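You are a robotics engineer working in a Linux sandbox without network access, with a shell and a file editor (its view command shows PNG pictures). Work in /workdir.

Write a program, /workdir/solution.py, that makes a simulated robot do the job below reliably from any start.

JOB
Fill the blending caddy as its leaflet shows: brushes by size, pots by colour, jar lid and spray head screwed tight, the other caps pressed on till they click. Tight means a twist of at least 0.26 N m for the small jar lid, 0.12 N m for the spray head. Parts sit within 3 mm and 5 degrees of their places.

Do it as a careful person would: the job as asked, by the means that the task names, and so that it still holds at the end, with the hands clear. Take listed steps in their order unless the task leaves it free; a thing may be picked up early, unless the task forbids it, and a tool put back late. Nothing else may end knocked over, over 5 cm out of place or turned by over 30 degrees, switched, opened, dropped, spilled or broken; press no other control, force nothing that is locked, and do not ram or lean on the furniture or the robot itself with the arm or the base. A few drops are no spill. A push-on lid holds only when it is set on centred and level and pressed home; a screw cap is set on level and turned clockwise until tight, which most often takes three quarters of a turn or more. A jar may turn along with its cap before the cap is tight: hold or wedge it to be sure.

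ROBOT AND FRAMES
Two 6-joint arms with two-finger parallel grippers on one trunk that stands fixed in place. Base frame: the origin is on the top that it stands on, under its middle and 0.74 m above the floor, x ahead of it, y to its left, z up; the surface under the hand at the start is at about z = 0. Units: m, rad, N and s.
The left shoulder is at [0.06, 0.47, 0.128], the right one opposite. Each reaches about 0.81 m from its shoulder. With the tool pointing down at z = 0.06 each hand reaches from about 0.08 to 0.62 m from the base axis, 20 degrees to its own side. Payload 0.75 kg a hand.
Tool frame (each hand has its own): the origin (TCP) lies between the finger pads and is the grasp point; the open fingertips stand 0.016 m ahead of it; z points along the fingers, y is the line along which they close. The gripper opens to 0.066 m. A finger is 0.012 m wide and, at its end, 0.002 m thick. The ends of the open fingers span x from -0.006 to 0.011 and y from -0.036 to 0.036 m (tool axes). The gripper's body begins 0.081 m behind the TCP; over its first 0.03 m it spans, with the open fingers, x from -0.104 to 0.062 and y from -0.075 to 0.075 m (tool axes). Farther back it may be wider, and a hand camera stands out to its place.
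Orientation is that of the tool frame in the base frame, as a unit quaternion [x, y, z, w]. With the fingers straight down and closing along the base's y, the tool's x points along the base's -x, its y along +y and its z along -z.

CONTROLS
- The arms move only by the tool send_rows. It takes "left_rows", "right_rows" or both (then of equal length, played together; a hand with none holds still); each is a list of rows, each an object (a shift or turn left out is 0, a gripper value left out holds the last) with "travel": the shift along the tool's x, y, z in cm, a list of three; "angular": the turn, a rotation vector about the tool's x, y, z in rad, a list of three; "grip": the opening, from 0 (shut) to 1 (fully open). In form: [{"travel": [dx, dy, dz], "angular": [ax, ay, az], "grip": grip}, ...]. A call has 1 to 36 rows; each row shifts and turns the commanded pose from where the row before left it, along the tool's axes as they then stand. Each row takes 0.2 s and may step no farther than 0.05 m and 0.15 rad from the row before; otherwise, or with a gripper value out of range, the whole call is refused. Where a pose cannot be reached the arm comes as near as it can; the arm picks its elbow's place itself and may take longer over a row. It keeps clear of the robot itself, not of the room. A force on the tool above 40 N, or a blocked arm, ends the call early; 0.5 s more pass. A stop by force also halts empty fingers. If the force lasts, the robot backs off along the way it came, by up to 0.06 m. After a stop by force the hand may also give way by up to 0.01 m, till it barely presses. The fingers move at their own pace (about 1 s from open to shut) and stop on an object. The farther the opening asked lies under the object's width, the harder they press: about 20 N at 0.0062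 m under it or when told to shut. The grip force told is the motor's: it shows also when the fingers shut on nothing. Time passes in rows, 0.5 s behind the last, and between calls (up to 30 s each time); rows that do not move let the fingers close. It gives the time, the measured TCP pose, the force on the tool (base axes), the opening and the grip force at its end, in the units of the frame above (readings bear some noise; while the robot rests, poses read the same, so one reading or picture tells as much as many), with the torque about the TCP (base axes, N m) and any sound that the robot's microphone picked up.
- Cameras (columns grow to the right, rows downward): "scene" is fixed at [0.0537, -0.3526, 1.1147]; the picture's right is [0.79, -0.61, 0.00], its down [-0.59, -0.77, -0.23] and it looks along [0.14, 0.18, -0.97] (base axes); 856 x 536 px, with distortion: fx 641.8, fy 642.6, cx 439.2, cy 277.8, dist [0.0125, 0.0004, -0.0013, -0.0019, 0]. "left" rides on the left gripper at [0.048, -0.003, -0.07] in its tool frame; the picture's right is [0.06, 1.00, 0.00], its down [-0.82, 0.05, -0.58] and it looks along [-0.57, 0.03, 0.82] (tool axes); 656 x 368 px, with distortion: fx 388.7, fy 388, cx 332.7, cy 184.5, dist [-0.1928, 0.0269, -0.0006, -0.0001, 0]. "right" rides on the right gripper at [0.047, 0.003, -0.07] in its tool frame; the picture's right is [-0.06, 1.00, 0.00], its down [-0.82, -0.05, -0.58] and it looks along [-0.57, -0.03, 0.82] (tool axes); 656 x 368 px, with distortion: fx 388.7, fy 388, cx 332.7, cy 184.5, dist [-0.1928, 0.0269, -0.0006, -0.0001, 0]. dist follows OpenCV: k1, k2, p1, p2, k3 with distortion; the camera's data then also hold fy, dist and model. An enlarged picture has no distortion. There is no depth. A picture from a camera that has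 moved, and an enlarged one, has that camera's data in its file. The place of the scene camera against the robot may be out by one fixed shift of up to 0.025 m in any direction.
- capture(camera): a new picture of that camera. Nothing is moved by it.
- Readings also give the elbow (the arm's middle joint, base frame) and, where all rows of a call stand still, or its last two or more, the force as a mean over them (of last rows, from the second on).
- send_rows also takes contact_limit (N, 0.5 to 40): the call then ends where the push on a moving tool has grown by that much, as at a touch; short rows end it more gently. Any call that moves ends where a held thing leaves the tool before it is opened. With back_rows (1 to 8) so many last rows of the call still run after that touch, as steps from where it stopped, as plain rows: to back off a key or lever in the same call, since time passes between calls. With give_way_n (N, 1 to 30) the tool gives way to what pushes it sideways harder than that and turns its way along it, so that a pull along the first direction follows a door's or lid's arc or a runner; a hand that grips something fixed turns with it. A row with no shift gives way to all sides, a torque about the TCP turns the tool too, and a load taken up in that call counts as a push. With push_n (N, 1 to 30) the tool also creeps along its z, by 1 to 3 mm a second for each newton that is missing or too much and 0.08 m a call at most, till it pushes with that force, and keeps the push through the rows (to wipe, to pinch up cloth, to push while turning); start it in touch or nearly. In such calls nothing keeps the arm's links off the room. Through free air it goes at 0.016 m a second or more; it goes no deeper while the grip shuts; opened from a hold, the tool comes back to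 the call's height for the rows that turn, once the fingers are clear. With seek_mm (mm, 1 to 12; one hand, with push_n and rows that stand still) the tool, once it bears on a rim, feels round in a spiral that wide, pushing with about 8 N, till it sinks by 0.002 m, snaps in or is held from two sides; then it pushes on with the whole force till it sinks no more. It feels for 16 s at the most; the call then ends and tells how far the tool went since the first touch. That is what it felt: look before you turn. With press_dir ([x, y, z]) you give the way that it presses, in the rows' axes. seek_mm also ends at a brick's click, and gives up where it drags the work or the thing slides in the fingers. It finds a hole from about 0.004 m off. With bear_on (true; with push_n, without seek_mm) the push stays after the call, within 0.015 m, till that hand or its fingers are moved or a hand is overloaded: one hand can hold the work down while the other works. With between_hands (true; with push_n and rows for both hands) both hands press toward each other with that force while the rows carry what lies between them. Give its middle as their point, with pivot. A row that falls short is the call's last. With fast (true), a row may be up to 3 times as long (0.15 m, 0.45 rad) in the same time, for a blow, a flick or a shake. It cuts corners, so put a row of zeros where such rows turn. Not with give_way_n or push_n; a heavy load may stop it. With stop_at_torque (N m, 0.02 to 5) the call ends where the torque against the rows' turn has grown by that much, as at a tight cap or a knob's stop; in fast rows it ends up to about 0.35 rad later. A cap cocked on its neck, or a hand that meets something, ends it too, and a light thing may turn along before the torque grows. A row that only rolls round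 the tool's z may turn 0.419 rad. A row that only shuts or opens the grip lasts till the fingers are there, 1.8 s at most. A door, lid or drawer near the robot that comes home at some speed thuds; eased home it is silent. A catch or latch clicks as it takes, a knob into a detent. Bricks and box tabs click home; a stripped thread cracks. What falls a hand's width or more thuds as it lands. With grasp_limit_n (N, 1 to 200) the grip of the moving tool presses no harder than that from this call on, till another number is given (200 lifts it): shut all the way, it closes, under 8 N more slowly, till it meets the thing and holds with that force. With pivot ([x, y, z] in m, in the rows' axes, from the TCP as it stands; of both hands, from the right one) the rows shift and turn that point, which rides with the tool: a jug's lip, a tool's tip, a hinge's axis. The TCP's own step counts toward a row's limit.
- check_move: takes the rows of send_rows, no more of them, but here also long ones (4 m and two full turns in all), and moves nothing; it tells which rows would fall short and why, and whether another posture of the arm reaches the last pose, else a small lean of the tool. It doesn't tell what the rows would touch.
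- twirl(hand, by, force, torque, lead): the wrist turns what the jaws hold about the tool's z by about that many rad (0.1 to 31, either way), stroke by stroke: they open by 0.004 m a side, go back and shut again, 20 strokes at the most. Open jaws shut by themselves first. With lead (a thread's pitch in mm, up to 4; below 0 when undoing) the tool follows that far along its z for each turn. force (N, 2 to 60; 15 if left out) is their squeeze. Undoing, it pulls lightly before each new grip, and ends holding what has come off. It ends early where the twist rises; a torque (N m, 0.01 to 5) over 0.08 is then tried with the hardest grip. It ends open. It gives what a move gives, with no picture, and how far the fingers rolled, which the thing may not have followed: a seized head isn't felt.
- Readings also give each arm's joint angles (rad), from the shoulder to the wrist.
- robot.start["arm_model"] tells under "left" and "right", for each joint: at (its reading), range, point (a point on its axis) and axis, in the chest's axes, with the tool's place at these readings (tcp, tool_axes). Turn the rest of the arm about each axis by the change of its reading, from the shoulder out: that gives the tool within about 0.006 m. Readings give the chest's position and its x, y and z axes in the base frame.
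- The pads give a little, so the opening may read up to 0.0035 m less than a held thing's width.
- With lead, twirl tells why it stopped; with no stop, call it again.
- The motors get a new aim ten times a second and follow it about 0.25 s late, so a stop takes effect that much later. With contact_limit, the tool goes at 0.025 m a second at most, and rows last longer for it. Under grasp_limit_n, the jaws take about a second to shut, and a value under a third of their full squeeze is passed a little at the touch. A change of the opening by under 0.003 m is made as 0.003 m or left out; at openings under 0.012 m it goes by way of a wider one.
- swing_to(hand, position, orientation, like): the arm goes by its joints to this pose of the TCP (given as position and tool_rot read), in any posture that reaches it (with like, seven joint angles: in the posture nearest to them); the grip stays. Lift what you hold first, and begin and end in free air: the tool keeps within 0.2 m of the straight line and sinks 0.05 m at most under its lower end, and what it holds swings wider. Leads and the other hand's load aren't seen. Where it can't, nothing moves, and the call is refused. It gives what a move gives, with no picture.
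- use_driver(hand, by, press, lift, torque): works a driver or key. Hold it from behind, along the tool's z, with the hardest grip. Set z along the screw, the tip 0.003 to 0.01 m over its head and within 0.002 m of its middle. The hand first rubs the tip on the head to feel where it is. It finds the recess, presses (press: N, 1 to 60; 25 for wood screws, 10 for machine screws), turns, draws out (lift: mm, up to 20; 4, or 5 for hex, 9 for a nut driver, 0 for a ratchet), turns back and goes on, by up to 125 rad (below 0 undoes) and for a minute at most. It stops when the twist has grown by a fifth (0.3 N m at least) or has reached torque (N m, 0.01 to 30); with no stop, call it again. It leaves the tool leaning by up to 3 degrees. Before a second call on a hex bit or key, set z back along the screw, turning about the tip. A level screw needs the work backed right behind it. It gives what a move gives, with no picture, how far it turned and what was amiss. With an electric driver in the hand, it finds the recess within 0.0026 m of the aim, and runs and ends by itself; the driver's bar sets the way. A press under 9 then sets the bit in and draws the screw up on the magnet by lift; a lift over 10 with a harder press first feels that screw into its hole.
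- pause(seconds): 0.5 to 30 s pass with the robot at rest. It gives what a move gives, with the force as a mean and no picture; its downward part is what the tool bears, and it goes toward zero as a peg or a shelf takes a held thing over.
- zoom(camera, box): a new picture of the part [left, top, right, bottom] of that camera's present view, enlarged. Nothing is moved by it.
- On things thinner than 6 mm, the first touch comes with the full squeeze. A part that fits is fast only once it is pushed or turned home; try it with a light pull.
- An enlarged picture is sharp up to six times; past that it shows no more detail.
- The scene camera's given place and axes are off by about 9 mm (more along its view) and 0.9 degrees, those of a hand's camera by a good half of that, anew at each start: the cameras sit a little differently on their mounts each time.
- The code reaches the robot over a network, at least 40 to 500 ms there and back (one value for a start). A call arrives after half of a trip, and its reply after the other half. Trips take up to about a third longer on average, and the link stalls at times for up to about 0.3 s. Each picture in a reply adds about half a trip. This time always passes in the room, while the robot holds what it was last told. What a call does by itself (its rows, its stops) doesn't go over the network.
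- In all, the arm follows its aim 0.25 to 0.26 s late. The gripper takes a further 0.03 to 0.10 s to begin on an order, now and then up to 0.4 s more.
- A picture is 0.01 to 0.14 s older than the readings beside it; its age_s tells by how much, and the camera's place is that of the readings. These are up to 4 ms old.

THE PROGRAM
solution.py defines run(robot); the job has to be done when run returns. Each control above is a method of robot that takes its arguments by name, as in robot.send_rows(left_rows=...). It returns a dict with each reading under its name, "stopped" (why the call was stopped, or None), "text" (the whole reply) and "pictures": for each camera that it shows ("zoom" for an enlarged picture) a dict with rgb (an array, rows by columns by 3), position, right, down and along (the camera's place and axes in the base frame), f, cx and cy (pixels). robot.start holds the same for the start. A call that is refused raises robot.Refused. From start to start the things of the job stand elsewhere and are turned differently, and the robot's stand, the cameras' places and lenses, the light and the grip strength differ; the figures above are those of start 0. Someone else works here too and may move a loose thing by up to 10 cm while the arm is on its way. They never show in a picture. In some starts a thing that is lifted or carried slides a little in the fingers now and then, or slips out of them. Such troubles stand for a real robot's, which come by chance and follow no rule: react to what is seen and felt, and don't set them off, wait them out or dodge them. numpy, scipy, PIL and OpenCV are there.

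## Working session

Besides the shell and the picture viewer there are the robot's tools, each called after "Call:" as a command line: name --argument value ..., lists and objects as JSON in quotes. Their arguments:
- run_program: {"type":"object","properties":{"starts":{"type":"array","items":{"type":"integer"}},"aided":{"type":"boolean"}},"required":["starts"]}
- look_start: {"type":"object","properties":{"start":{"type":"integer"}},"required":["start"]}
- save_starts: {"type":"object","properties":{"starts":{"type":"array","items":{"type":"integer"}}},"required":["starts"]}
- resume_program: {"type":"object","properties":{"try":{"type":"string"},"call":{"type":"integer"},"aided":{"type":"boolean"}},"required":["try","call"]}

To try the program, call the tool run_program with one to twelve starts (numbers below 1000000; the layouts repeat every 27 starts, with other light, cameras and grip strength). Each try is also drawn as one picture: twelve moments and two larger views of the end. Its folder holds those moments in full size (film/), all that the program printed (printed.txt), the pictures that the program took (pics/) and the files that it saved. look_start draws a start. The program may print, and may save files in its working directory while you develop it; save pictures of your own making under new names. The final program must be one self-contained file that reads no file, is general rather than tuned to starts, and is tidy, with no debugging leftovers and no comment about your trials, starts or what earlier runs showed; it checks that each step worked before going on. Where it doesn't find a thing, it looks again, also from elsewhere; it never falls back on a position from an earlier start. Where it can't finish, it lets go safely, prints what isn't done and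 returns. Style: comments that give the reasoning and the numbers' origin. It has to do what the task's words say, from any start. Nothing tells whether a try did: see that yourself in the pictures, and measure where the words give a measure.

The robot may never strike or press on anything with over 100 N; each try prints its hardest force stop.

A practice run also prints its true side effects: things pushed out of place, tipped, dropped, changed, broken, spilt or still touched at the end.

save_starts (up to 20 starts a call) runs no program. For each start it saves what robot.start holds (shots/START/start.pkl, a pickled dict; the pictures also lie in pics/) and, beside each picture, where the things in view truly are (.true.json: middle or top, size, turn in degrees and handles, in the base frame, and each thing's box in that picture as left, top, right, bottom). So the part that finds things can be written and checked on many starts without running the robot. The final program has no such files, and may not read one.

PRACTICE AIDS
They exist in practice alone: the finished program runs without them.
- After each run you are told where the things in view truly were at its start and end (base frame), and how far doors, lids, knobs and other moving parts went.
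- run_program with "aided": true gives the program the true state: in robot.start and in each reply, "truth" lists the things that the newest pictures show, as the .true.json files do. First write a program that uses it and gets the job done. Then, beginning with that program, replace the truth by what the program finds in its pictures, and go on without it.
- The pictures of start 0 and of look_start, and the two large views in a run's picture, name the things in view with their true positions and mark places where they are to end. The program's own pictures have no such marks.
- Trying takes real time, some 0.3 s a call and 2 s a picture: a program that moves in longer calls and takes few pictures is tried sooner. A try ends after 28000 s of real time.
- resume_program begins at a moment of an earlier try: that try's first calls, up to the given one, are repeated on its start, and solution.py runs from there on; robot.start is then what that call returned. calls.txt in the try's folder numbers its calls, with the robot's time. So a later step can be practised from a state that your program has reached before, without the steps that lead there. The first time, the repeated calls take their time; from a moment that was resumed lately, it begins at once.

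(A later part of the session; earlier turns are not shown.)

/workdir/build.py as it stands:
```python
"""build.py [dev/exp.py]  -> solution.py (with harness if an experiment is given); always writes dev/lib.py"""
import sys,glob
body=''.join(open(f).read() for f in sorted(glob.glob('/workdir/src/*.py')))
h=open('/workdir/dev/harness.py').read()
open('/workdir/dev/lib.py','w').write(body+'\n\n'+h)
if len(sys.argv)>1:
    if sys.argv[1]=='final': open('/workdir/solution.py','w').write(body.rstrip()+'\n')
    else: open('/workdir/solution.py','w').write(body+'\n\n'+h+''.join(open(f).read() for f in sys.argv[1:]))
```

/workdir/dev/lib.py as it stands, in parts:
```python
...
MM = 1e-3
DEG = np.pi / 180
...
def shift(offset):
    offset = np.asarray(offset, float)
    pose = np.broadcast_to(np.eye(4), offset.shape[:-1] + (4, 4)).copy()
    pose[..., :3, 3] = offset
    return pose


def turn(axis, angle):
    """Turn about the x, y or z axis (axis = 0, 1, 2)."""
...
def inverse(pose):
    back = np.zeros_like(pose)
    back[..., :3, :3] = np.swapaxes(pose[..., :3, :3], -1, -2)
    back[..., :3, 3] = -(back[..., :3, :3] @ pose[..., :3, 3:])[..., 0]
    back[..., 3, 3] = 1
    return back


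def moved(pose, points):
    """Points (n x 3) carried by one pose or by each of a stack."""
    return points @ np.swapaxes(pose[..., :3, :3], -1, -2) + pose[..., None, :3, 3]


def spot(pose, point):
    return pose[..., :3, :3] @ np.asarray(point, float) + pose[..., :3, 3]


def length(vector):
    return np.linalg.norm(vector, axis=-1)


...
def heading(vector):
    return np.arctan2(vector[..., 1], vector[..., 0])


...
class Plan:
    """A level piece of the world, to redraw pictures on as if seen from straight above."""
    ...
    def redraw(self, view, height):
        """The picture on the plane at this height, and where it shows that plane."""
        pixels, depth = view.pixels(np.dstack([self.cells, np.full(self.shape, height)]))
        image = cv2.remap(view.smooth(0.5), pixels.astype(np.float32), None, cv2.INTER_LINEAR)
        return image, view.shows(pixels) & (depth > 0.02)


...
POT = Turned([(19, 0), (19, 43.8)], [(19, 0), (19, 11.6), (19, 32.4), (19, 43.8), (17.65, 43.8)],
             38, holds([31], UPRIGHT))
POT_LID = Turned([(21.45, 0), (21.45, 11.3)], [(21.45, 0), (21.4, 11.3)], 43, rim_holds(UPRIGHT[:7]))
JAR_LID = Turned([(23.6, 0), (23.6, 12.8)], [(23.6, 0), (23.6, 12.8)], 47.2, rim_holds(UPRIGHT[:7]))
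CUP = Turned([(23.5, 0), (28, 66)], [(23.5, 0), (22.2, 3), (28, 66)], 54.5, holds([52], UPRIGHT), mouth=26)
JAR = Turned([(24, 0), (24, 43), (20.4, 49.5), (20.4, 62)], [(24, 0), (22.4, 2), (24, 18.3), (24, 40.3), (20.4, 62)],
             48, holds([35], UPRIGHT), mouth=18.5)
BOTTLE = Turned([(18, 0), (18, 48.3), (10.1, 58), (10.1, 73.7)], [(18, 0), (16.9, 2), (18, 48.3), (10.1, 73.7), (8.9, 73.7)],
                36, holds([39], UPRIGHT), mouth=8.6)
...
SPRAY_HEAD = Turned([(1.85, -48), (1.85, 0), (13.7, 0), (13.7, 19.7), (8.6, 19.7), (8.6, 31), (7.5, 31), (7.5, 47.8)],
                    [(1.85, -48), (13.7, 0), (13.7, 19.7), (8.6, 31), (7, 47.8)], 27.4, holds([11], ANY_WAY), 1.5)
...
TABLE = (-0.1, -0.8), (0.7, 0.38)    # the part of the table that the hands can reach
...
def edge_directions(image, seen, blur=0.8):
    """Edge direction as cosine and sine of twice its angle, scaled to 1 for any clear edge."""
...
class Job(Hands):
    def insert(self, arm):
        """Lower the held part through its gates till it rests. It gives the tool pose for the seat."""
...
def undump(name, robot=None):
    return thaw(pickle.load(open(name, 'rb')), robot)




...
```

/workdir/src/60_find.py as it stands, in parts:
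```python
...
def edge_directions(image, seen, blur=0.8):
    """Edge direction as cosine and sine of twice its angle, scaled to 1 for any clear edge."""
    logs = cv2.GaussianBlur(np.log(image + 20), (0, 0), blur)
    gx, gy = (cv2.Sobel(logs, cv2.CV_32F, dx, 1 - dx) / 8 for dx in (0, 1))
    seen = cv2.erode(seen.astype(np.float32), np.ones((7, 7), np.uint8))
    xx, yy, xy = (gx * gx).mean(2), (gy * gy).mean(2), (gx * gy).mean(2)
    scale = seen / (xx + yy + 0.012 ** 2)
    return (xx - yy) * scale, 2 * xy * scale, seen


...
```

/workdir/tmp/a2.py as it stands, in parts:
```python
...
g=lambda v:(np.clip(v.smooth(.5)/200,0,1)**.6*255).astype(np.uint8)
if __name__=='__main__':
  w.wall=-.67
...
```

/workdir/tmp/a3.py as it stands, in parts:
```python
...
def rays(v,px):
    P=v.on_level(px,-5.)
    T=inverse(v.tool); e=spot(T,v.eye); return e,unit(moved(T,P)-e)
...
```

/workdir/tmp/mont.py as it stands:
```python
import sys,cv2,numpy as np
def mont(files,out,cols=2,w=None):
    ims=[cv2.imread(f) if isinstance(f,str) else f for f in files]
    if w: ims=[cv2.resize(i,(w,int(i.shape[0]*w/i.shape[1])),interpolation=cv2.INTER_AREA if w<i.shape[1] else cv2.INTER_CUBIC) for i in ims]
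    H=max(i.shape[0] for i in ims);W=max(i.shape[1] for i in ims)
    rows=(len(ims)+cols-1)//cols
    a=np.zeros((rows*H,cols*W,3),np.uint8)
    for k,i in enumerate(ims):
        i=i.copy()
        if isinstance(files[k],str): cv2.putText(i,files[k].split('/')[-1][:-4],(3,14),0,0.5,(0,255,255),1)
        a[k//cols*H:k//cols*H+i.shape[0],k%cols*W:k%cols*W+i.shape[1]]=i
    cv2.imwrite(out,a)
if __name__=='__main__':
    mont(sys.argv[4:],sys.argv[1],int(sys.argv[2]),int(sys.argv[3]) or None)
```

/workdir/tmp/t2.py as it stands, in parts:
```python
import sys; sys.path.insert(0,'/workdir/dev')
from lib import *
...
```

```bash
cd /workdir; mkdir -p data; for n in $(seq 1 27); do f=$(ls -d runs/04[2-5]_start$n | tail -1); ln -sf ../$f/w.pkl data/$((n%27)).pkl; done; ls data | wc -l; du -sh runs; df -h /workdir | tail -1
cat > tmp/ortho.py <<'E'
import sys; sys.path.insert(0,'/workdir/dev')
from lib import *
def load(n):
    d=undump(f'/workdir/data/{n}.pkl'); w=d['w']; w.random=np.random.default_rng(1); return w,d['truth']
def ortho(w,low,high,step,h):
    plan=Plan(low,high,step); ims=[]; 
    for v in w.views:
        im,seen=plan.redraw(v,h); rays=v.eye-np.dstack([plan.cells,np.full(plan.shape,h)])
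        ims.append((im,seen*(rays[...,2]/length(rays))**8/length(rays)**2))
    wt=np.array([i[1] for i in ims]); best=wt.argmax(0); im=np.take_along_axis(np.array([i[0] for i in ims]),best[None,...,None],0)[0]
    return (np.clip(im/215,0,1)**.8*255).astype(np.uint8)[::-1,::-1]
if __name__=='__main__':
    import mont; out=[]
    for n in map(int,sys.argv[1:]):
        w,T=load(n); im=ortho(w,(.2,-.40),(.7,.1),.0014,.02)[:,:,::-1].copy(); cv2.putText(im,str(n),(3,20),0,.7,(0,0,255),2); out.append(im)
    mont.mont(out,'/workdir/tmp/a.jpg',5)
E
cd tmp; time python3 ortho.py $(seq 0 14); cp a.jpg b.jpg;  python3 ortho.py $(seq 15 26)
```

```text
27
1.8G	runs
/dev/vda        252G  3.6G   78G   5% /
real	0m13.984s
user	0m12.499s
sys	0m2.094s
```

View /workdir/tmp/b.jpg

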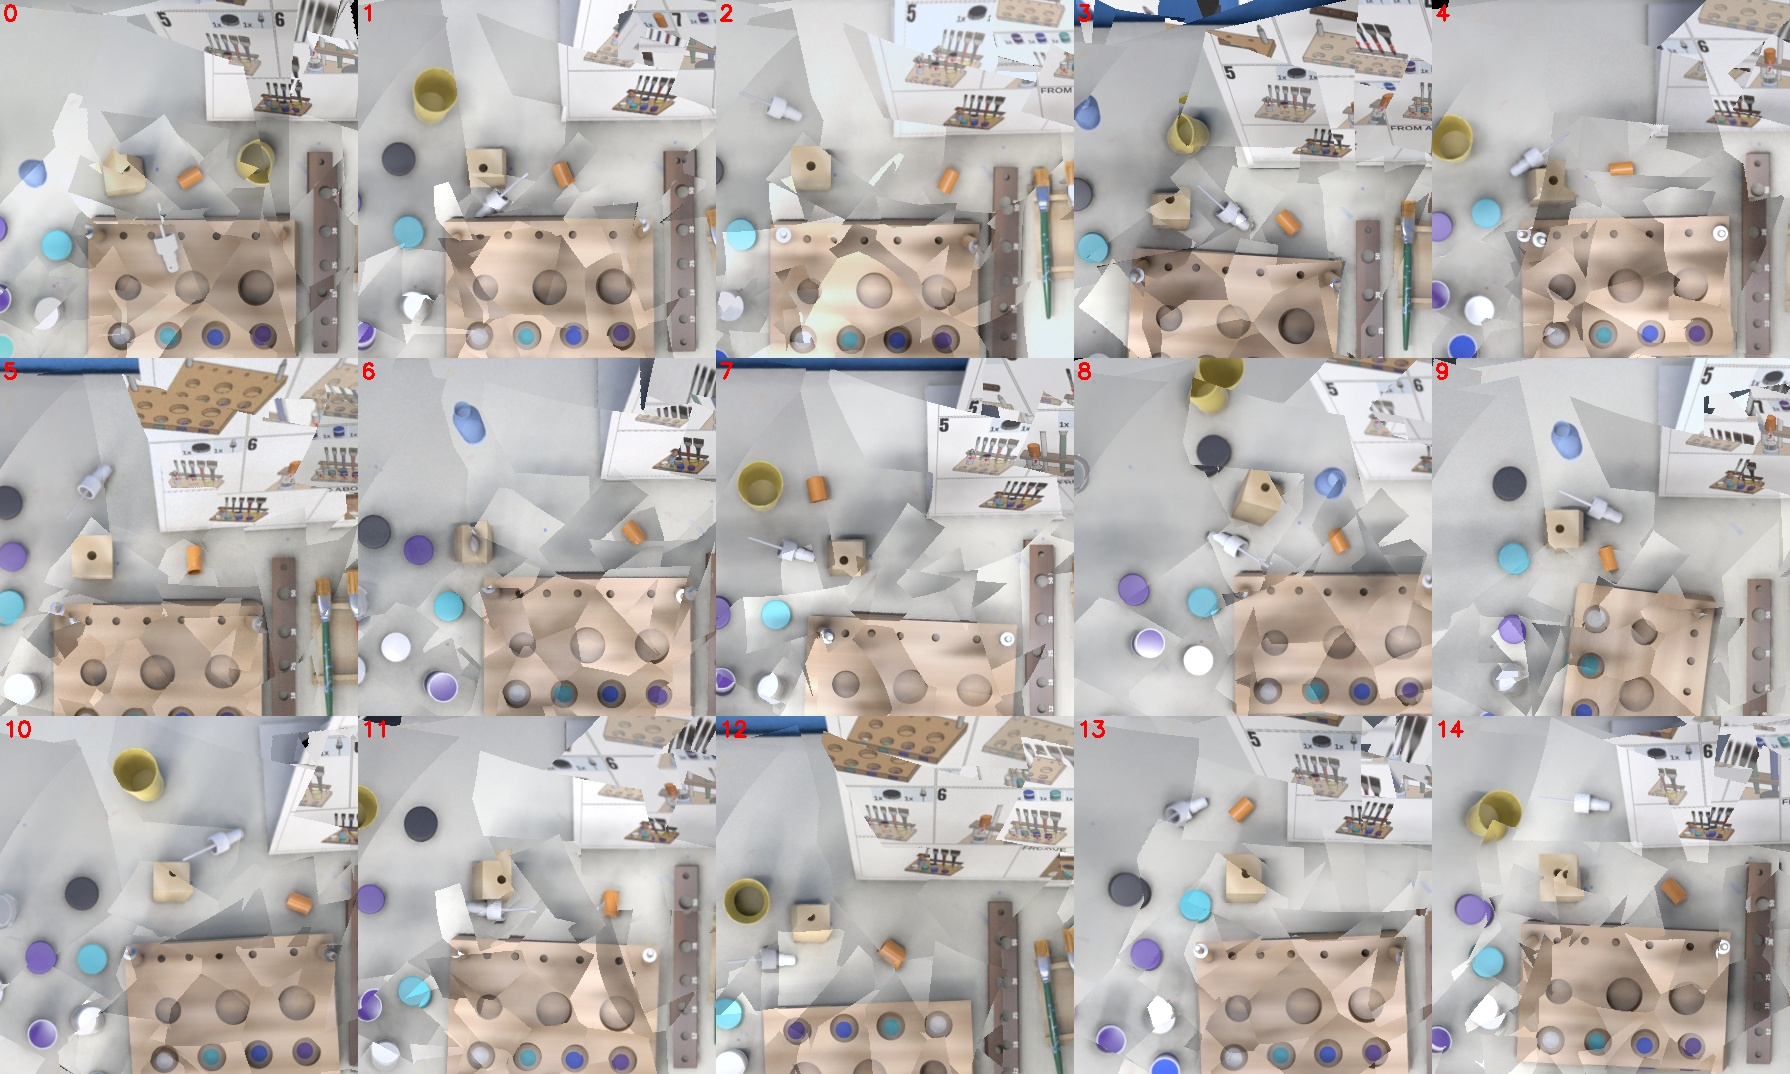

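View /workdir/tmp/a.jpg

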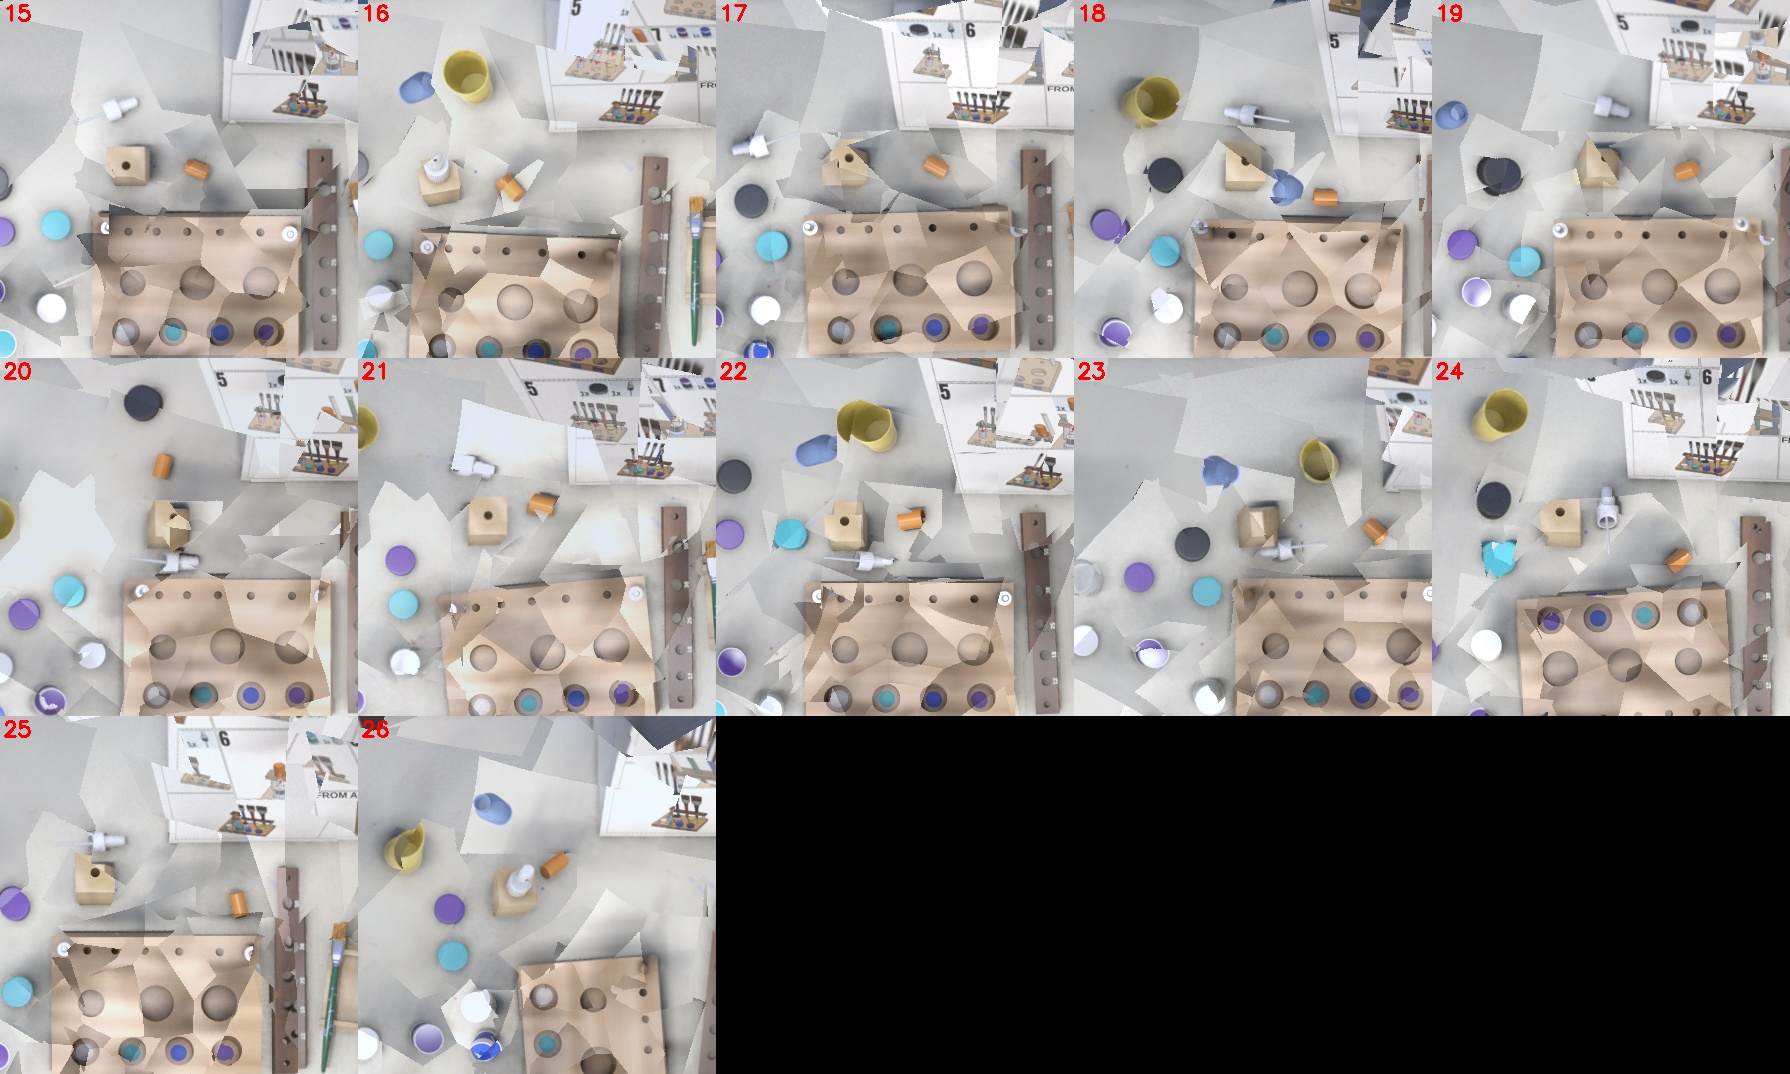

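```bash
cd /workdir
cat > tmp/t3.py <<'E'
from ortho import *
import mont; out=[]
for n in (5,7,12,23):
    w,T=load(n); im=ortho(w,(-.1,-.8),(.7,.38),.0013,.01)[:,:,::-1].copy(); cv2.putText(im,str(n),(3,20),0,.7,(0,0,255),2); out.append(im)
mont.mont(out,'/workdir/tmp/a.jpg',2); print({k:v.get('size') for k,v in T.items()})
E
cd tmp; python3 t3.py
```

```text
{'blending caddy': [0.29, 0.194, 0.089], 'white paint pot': [0.038, 0.038, 0.044], 'teal paint pot': [0.038, 0.038, 0.044], 'blue paint pot': [0.038, 0.038, 0.044], 'purple paint pot': [0.038, 0.038, 0.044], 'small mist bottle': [0.036, 0.036, 0.074], 'small retarder jar': [0.048, 0.048, 0.062], 'rinse cup': [0.056, 0.056, 0.066], 'brush bridge': [0.284, 0.034, 0.01], 'white blending brush': [0.013, 0.01, 0.207], 'green blending brush': [0.019, 0.012, 0.21], 'blue blending brush': [0.026, 0.014, 0.213], 'red blending brush': [0.04, 0.015, 0.219], 'black blending brush': [0.052, 0.017, 0.224], 'white pot lid': [0.043, 0.043, 0.012], 'teal pot lid': [0.043, 0.043, 0.012]}
```

View /workdir/tmp/a.jpg

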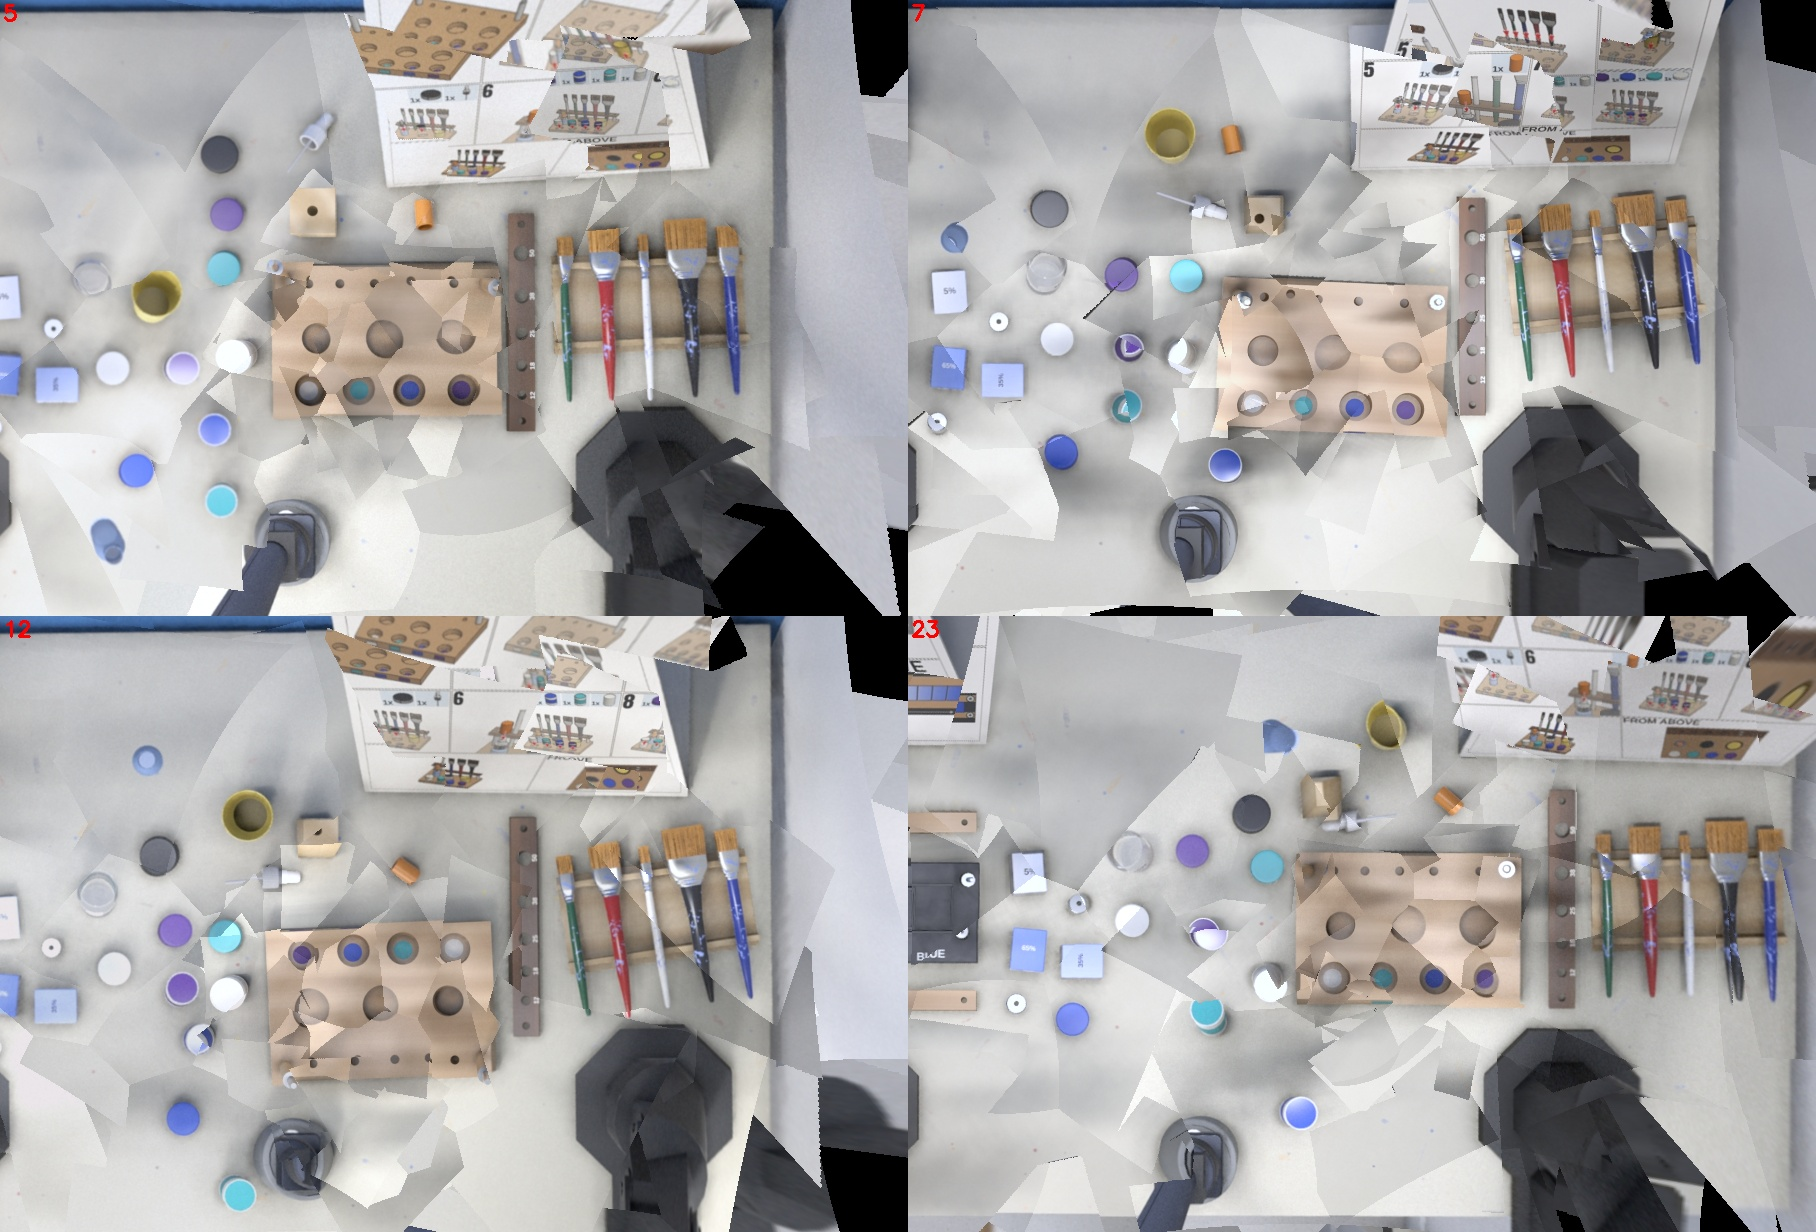

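```bash
cd /workdir; cat > src/65_relief.py <<'E'
class Relief:
    """What some pictures agree on, level by level over a piece of the table.

    Redrawn on the level that it lies on, an edge falls at the same place in all pictures, and on
    any other level it is smeared out. So a shape is where its edges meet edges on their own levels.
    """

    STEP, LEVEL, MARGIN = 2.5 * MM, 6 * MM, 60    # the margin, in cells, holds half the longest part
    DIRECTIONS = 8

    def __init__(self, views, low, high):
        self.views, self.plan = views, Plan(low, high, self.STEP)
        self.levels, self.sheets = {}, []
        for view in views:
            # Out to 50 degrees from plumb, in cells fine enough for the dip tube.
            reach = 1.2 * view.eye[2]
            fine = Plan(view.eye[:2] - reach, view.eye[:2] + reach, self.STEP / 2)
            image, seen = fine.redraw(view, 0)
            cosine, sine, seen = edge_directions(image, seen)
            weight = np.maximum(1 - (length(fine.cells - view.eye[:2]) / reach) ** 2, 0) * 0.3 / view.eye[2]
            logs = np.log(image / 170 + 0.01)
            bare = (logs.std(2) < 0.045) & (abs(logs.mean(2)) < 0.45)
            sheet = np.dstack([cosine, sine, bare * seen, seen]) * weight[..., None]
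            self.sheets.append((view.eye, fine, cv2.GaussianBlur(sheet.astype(np.float32), (0, 0), 1.2)))

    def fused(self, height):
        """Edge direction (two layers) and the share of pictures that show the table's colour."""
        total = 0
        for eye, fine, sheet in self.sheets:
            # From one level to another, a picture only grows or shrinks about the camera's foot.
            scale = eye[2] / (eye[2] - height)
            corner = (eye[:2] + scale * (self.plan.low - eye[:2]) - fine.low) / fine.step
            warp = np.c_[np.eye(2) * scale * self.STEP / fine.step, corner[::-1]]
            total = total + cv2.warpAffine(sheet, warp, self.plan.shape[::-1], flags=cv2.INTER_LINEAR | cv2.WARP_INVERSE_MAP)
        return total[..., :3] / (total[..., 3:] + 0.3)

    def level(self, index):
        """For each direction, how much of an edge runs that way in each cell."""
        if index not in self.levels:
            angles = 2 * np.pi * np.arange(self.DIRECTIONS) / self.DIRECTIONS
            ways = np.stack([np.cos(angles), -np.sin(angles)]).astype(np.float32)
            layers = np.moveaxis(self.fused(index * self.LEVEL)[..., :2] @ ways, 2, 0)
            self.levels[index] = np.pad(layers, [(0, 0), (self.MARGIN,) * 2, (self.MARGIN,) * 2])
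        return self.levels[index]

    def votes(self, shape, attitude):
        """For each cell, how well the edges of a shape match if it is there."""
        edges = shape.edges(spot(inverse(attitude), Z))
        points, along = moved(attitude, edges.points), edges.along @ attitude[:3, :3].T
        level = np.flatnonzero(abs(along[:, 2]) < 0.6)
        level = level[np.linspace(0, len(level) - 1, min(len(level), 70)).astype(int)]
        cells = np.rint(points[level] / [self.STEP, self.STEP, self.LEVEL]).astype(int) + [self.MARGIN, self.MARGIN, 0]
        ways = np.rint(heading(along[level]) / np.pi * self.DIRECTIONS).astype(int) % self.DIRECTIONS
        total = np.zeros(self.plan.shape, np.float32)
        for (i, j, index), way in zip(cells, ways):
            total += self.level(index)[way, i:i + total.shape[0], j:j + total.shape[1]]
        return total / len(level)

    def guesses(self, shape, attitudes, allowed, count):
        """The best matching poses of a shape in the allowed cells, with their votes."""
        best, which = np.zeros(self.plan.shape, np.float32), np.zeros(self.plan.shape, int)
        for index, attitude in enumerate(attitudes):
            votes = self.votes(shape, attitude)
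            which[votes > best] = index
            best = np.maximum(best, votes)
        best *= allowed & (best == cv2.dilate(best, np.ones((9, 9), np.uint8)))
        cells = zip(*np.unravel_index(np.argsort(-best, None)[:count], best.shape))
        return [(best[cell], shift([*self.plan.cells[cell], 0]) @ attitudes[which[cell]]) for cell in cells if best[cell] > 0]


E
cat > tmp/t4.py <<'E'
from ortho import *
n=int(sys.argv[1]); w,T=load(n)
t=time.time(); R=Relief(w.views,*TABLE); print(time.time()-t)
out=[]
for h in (0,.012,.042,.054):
    f=R.fused(h); out.append(np.clip(length(f[...,:2])*330,0,255).astype(np.uint8)[::-1,::-1,None].repeat(3,2))
out.append((R.fused(0)[::-1,::-1,2:]*255).astype(np.uint8).repeat(3,2)); print(time.time()-t)
out.append(np.clip(R.votes(POT_LID,np.eye(4))*300,0,255).astype(np.uint8)[::-1,::-1,None].repeat(3,2))
import mont; mont.mont(out,'a.jpg',3,620)
for name,s,k in (('pot',POT,6),('lid',POT_LID,7),('jlid',JAR_LID,3),('cup',CUP,3),('jar',JAR,3),('bottle',BOTTLE,3)):
    print(name,[(round(float(v),2),*(p[:2,3]*1e3).astype(int).tolist()) for v,p in R.guesses(s,np.eye(4)[None],True,k)])
print(time.time()-t)
lie=shift([0,0,.0178])@turn(1,103*DEG)
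print([(round(float(v),2),*(p[:2,3]*1e3).astype(int).tolist()) for v,p in R.guesses(SPRAY_HEAD,turn(2,np.arange(0,360,5)*DEG)@lie,True,8)]); print(time.time()-t)
E
python3 build.py; cd tmp; python3 t4.py 23
```

```text
3.412322759628296
3.57283353805542
pot [(0.3, 297, -725), (0.28, 290, -612), (0.28, 597, 324), (0.28, 277, -567), (0.28, 562, 329), (0.27, 597, 342)]
lid [(0.44, 277, -632), (0.43, 272, -582), (0.37, 275, -532), (0.34, 385, -627), (0.31, 347, -117), (0.3, 277, -737), (0.29, 277, 119)]
jlid [(0.42, 275, -582), (0.4, 277, -630), (0.34, 275, -532)]
cup [(0.22, 272, -642), (0.22, 527, -217), (0.2, 270, -590)]
jar [(0.22, 530, -222), (0.22, 287, -567), (0.21, 210, 199)]
bottle [(0.21, 560, -550), (0.19, 307, -720), (0.19, 410, -702)]
3.9948790073394775
[(0.27, 397, -655), (0.26, 135, -392), (0.25, 402, -692), (0.25, 332, -497), (0.25, 535, -640), (0.24, 330, -547), (0.24, 317, -495), (0.24, 350, -495)]
4.463525295257568/workdir/dev/lib.py:796: RuntimeWarning: divide by zero encountered in scalar divide
  cosine = (r0 + (r1 - r0) / (z1 - z0 + 1e-9) * (eye[2] - z0)) / length(seen)
```

View /workdir/tmp/a.jpg

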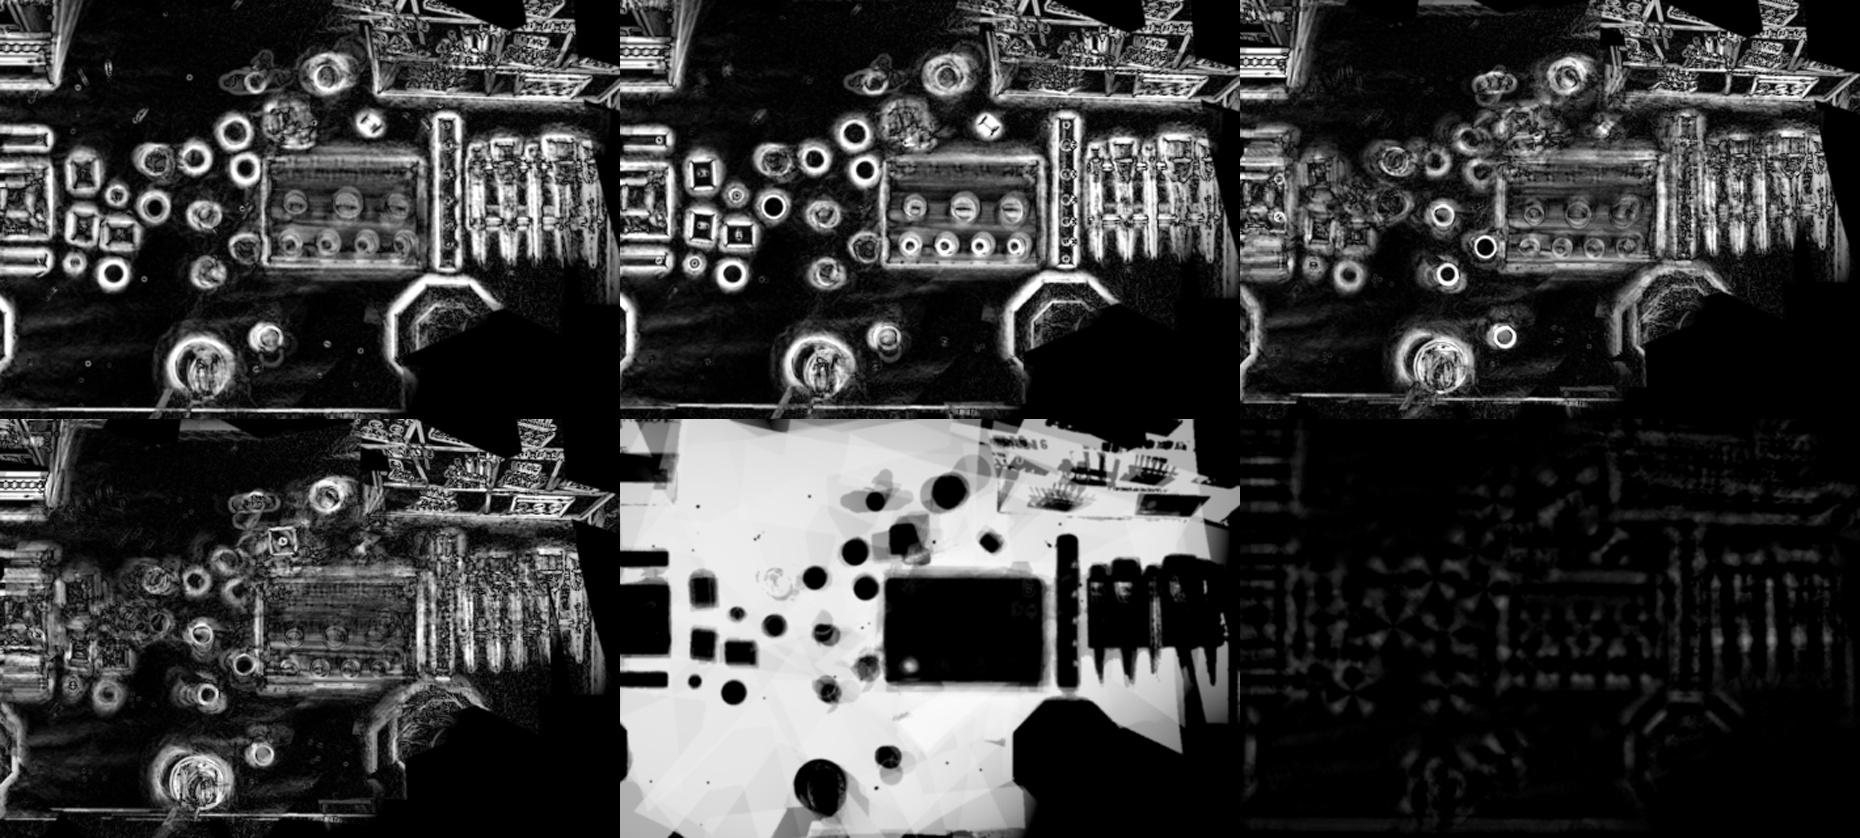

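```bash
cd /workdir; python3 - <<'E'
p='src/65_relief.py'; s=open(p).read()
s=s.replace("ways = np.stack([np.cos(angles), -np.sin(angles)]).astype(np.float32)","ways = -np.stack([np.cos(angles), np.sin(angles)]).astype(np.float32)")
s=s.replace("edge_directions(image, seen)\n","edge_directions(image, seen, 0.6)\n")
s=s.replace("(0, 0), 1.2)))","(0, 0), 1.0)))")
open(p,'w').write(s)
p='src/60_find.py'; s=open(p).read()
s=s.replace('''    scale = seen / (xx + yy + 0.012 ** 2)
''','''    # A soft shadow changes as fast all round; an edge stands out from what is beside it.
    power = xx + yy + 1e-9
    scale = 2 * seen * np.maximum(1 - cv2.GaussianBlur(power, (0, 0), 2.5) / power, 0) / (power + 0.012 ** 2)
''').replace('"""Edge direction as cosine and sine of twice its angle, scaled to 1 for any clear edge."""','"""The direction across edges as cosine and sine of twice its angle, scaled to 1 for any clear edge."""')
open(p,'w').write(s)
p='src/40_shapes.py'; s=open(p).read()
s=s.replace("* (eye[2] - z0)) / length(seen)","* (eye[2] - z0)) / (length(seen) + 1e-9)")
open(p,'w').write(s)
E
python3 build.py; cd tmp; sed -i 's/\*330/*500/; s/True,k)\])/True,k)])/' t4.py; python3 t4.py 23
```

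```text
3.5161030292510986
3.677737236022949
pot [(0.43, 227, -87), (0.38, 55, -122), (0.34, 287, -5), (0.34, 175, -15), (0.25, 225, -232), (0.24, 225, -295)]
lid [(0.53, 305, 87), (0.49, 175, 167), (0.48, 375, -87), (0.44, 395, 9), (0.29, 55, -127), (0.26, 232, -242), (0.26, 232, -312)]
jlid [(0.38, 175, 167), (0.37, 442, -67), (0.32, 372, -85)]
cup [(0.3, 552, -245), (0.21, 395, 9), (0.2, 175, 164)]
jar [(0.24, 390, 84), (0.18, 232, -85), (0.17, 290, -2)]
bottle [(0.26, 57, -122), (0.23, 540, -107), (0.22, 172, -15)]
3.9570863246917725
[(0.18, 555, -667), (0.17, 435, -207), (0.17, 337, -637), (0.16, 527, -427), (0.15, 310, -637), (0.15, 562, -585), (0.15, 282, -637), (0.15, 517, -600)]
4.337268590927124
```

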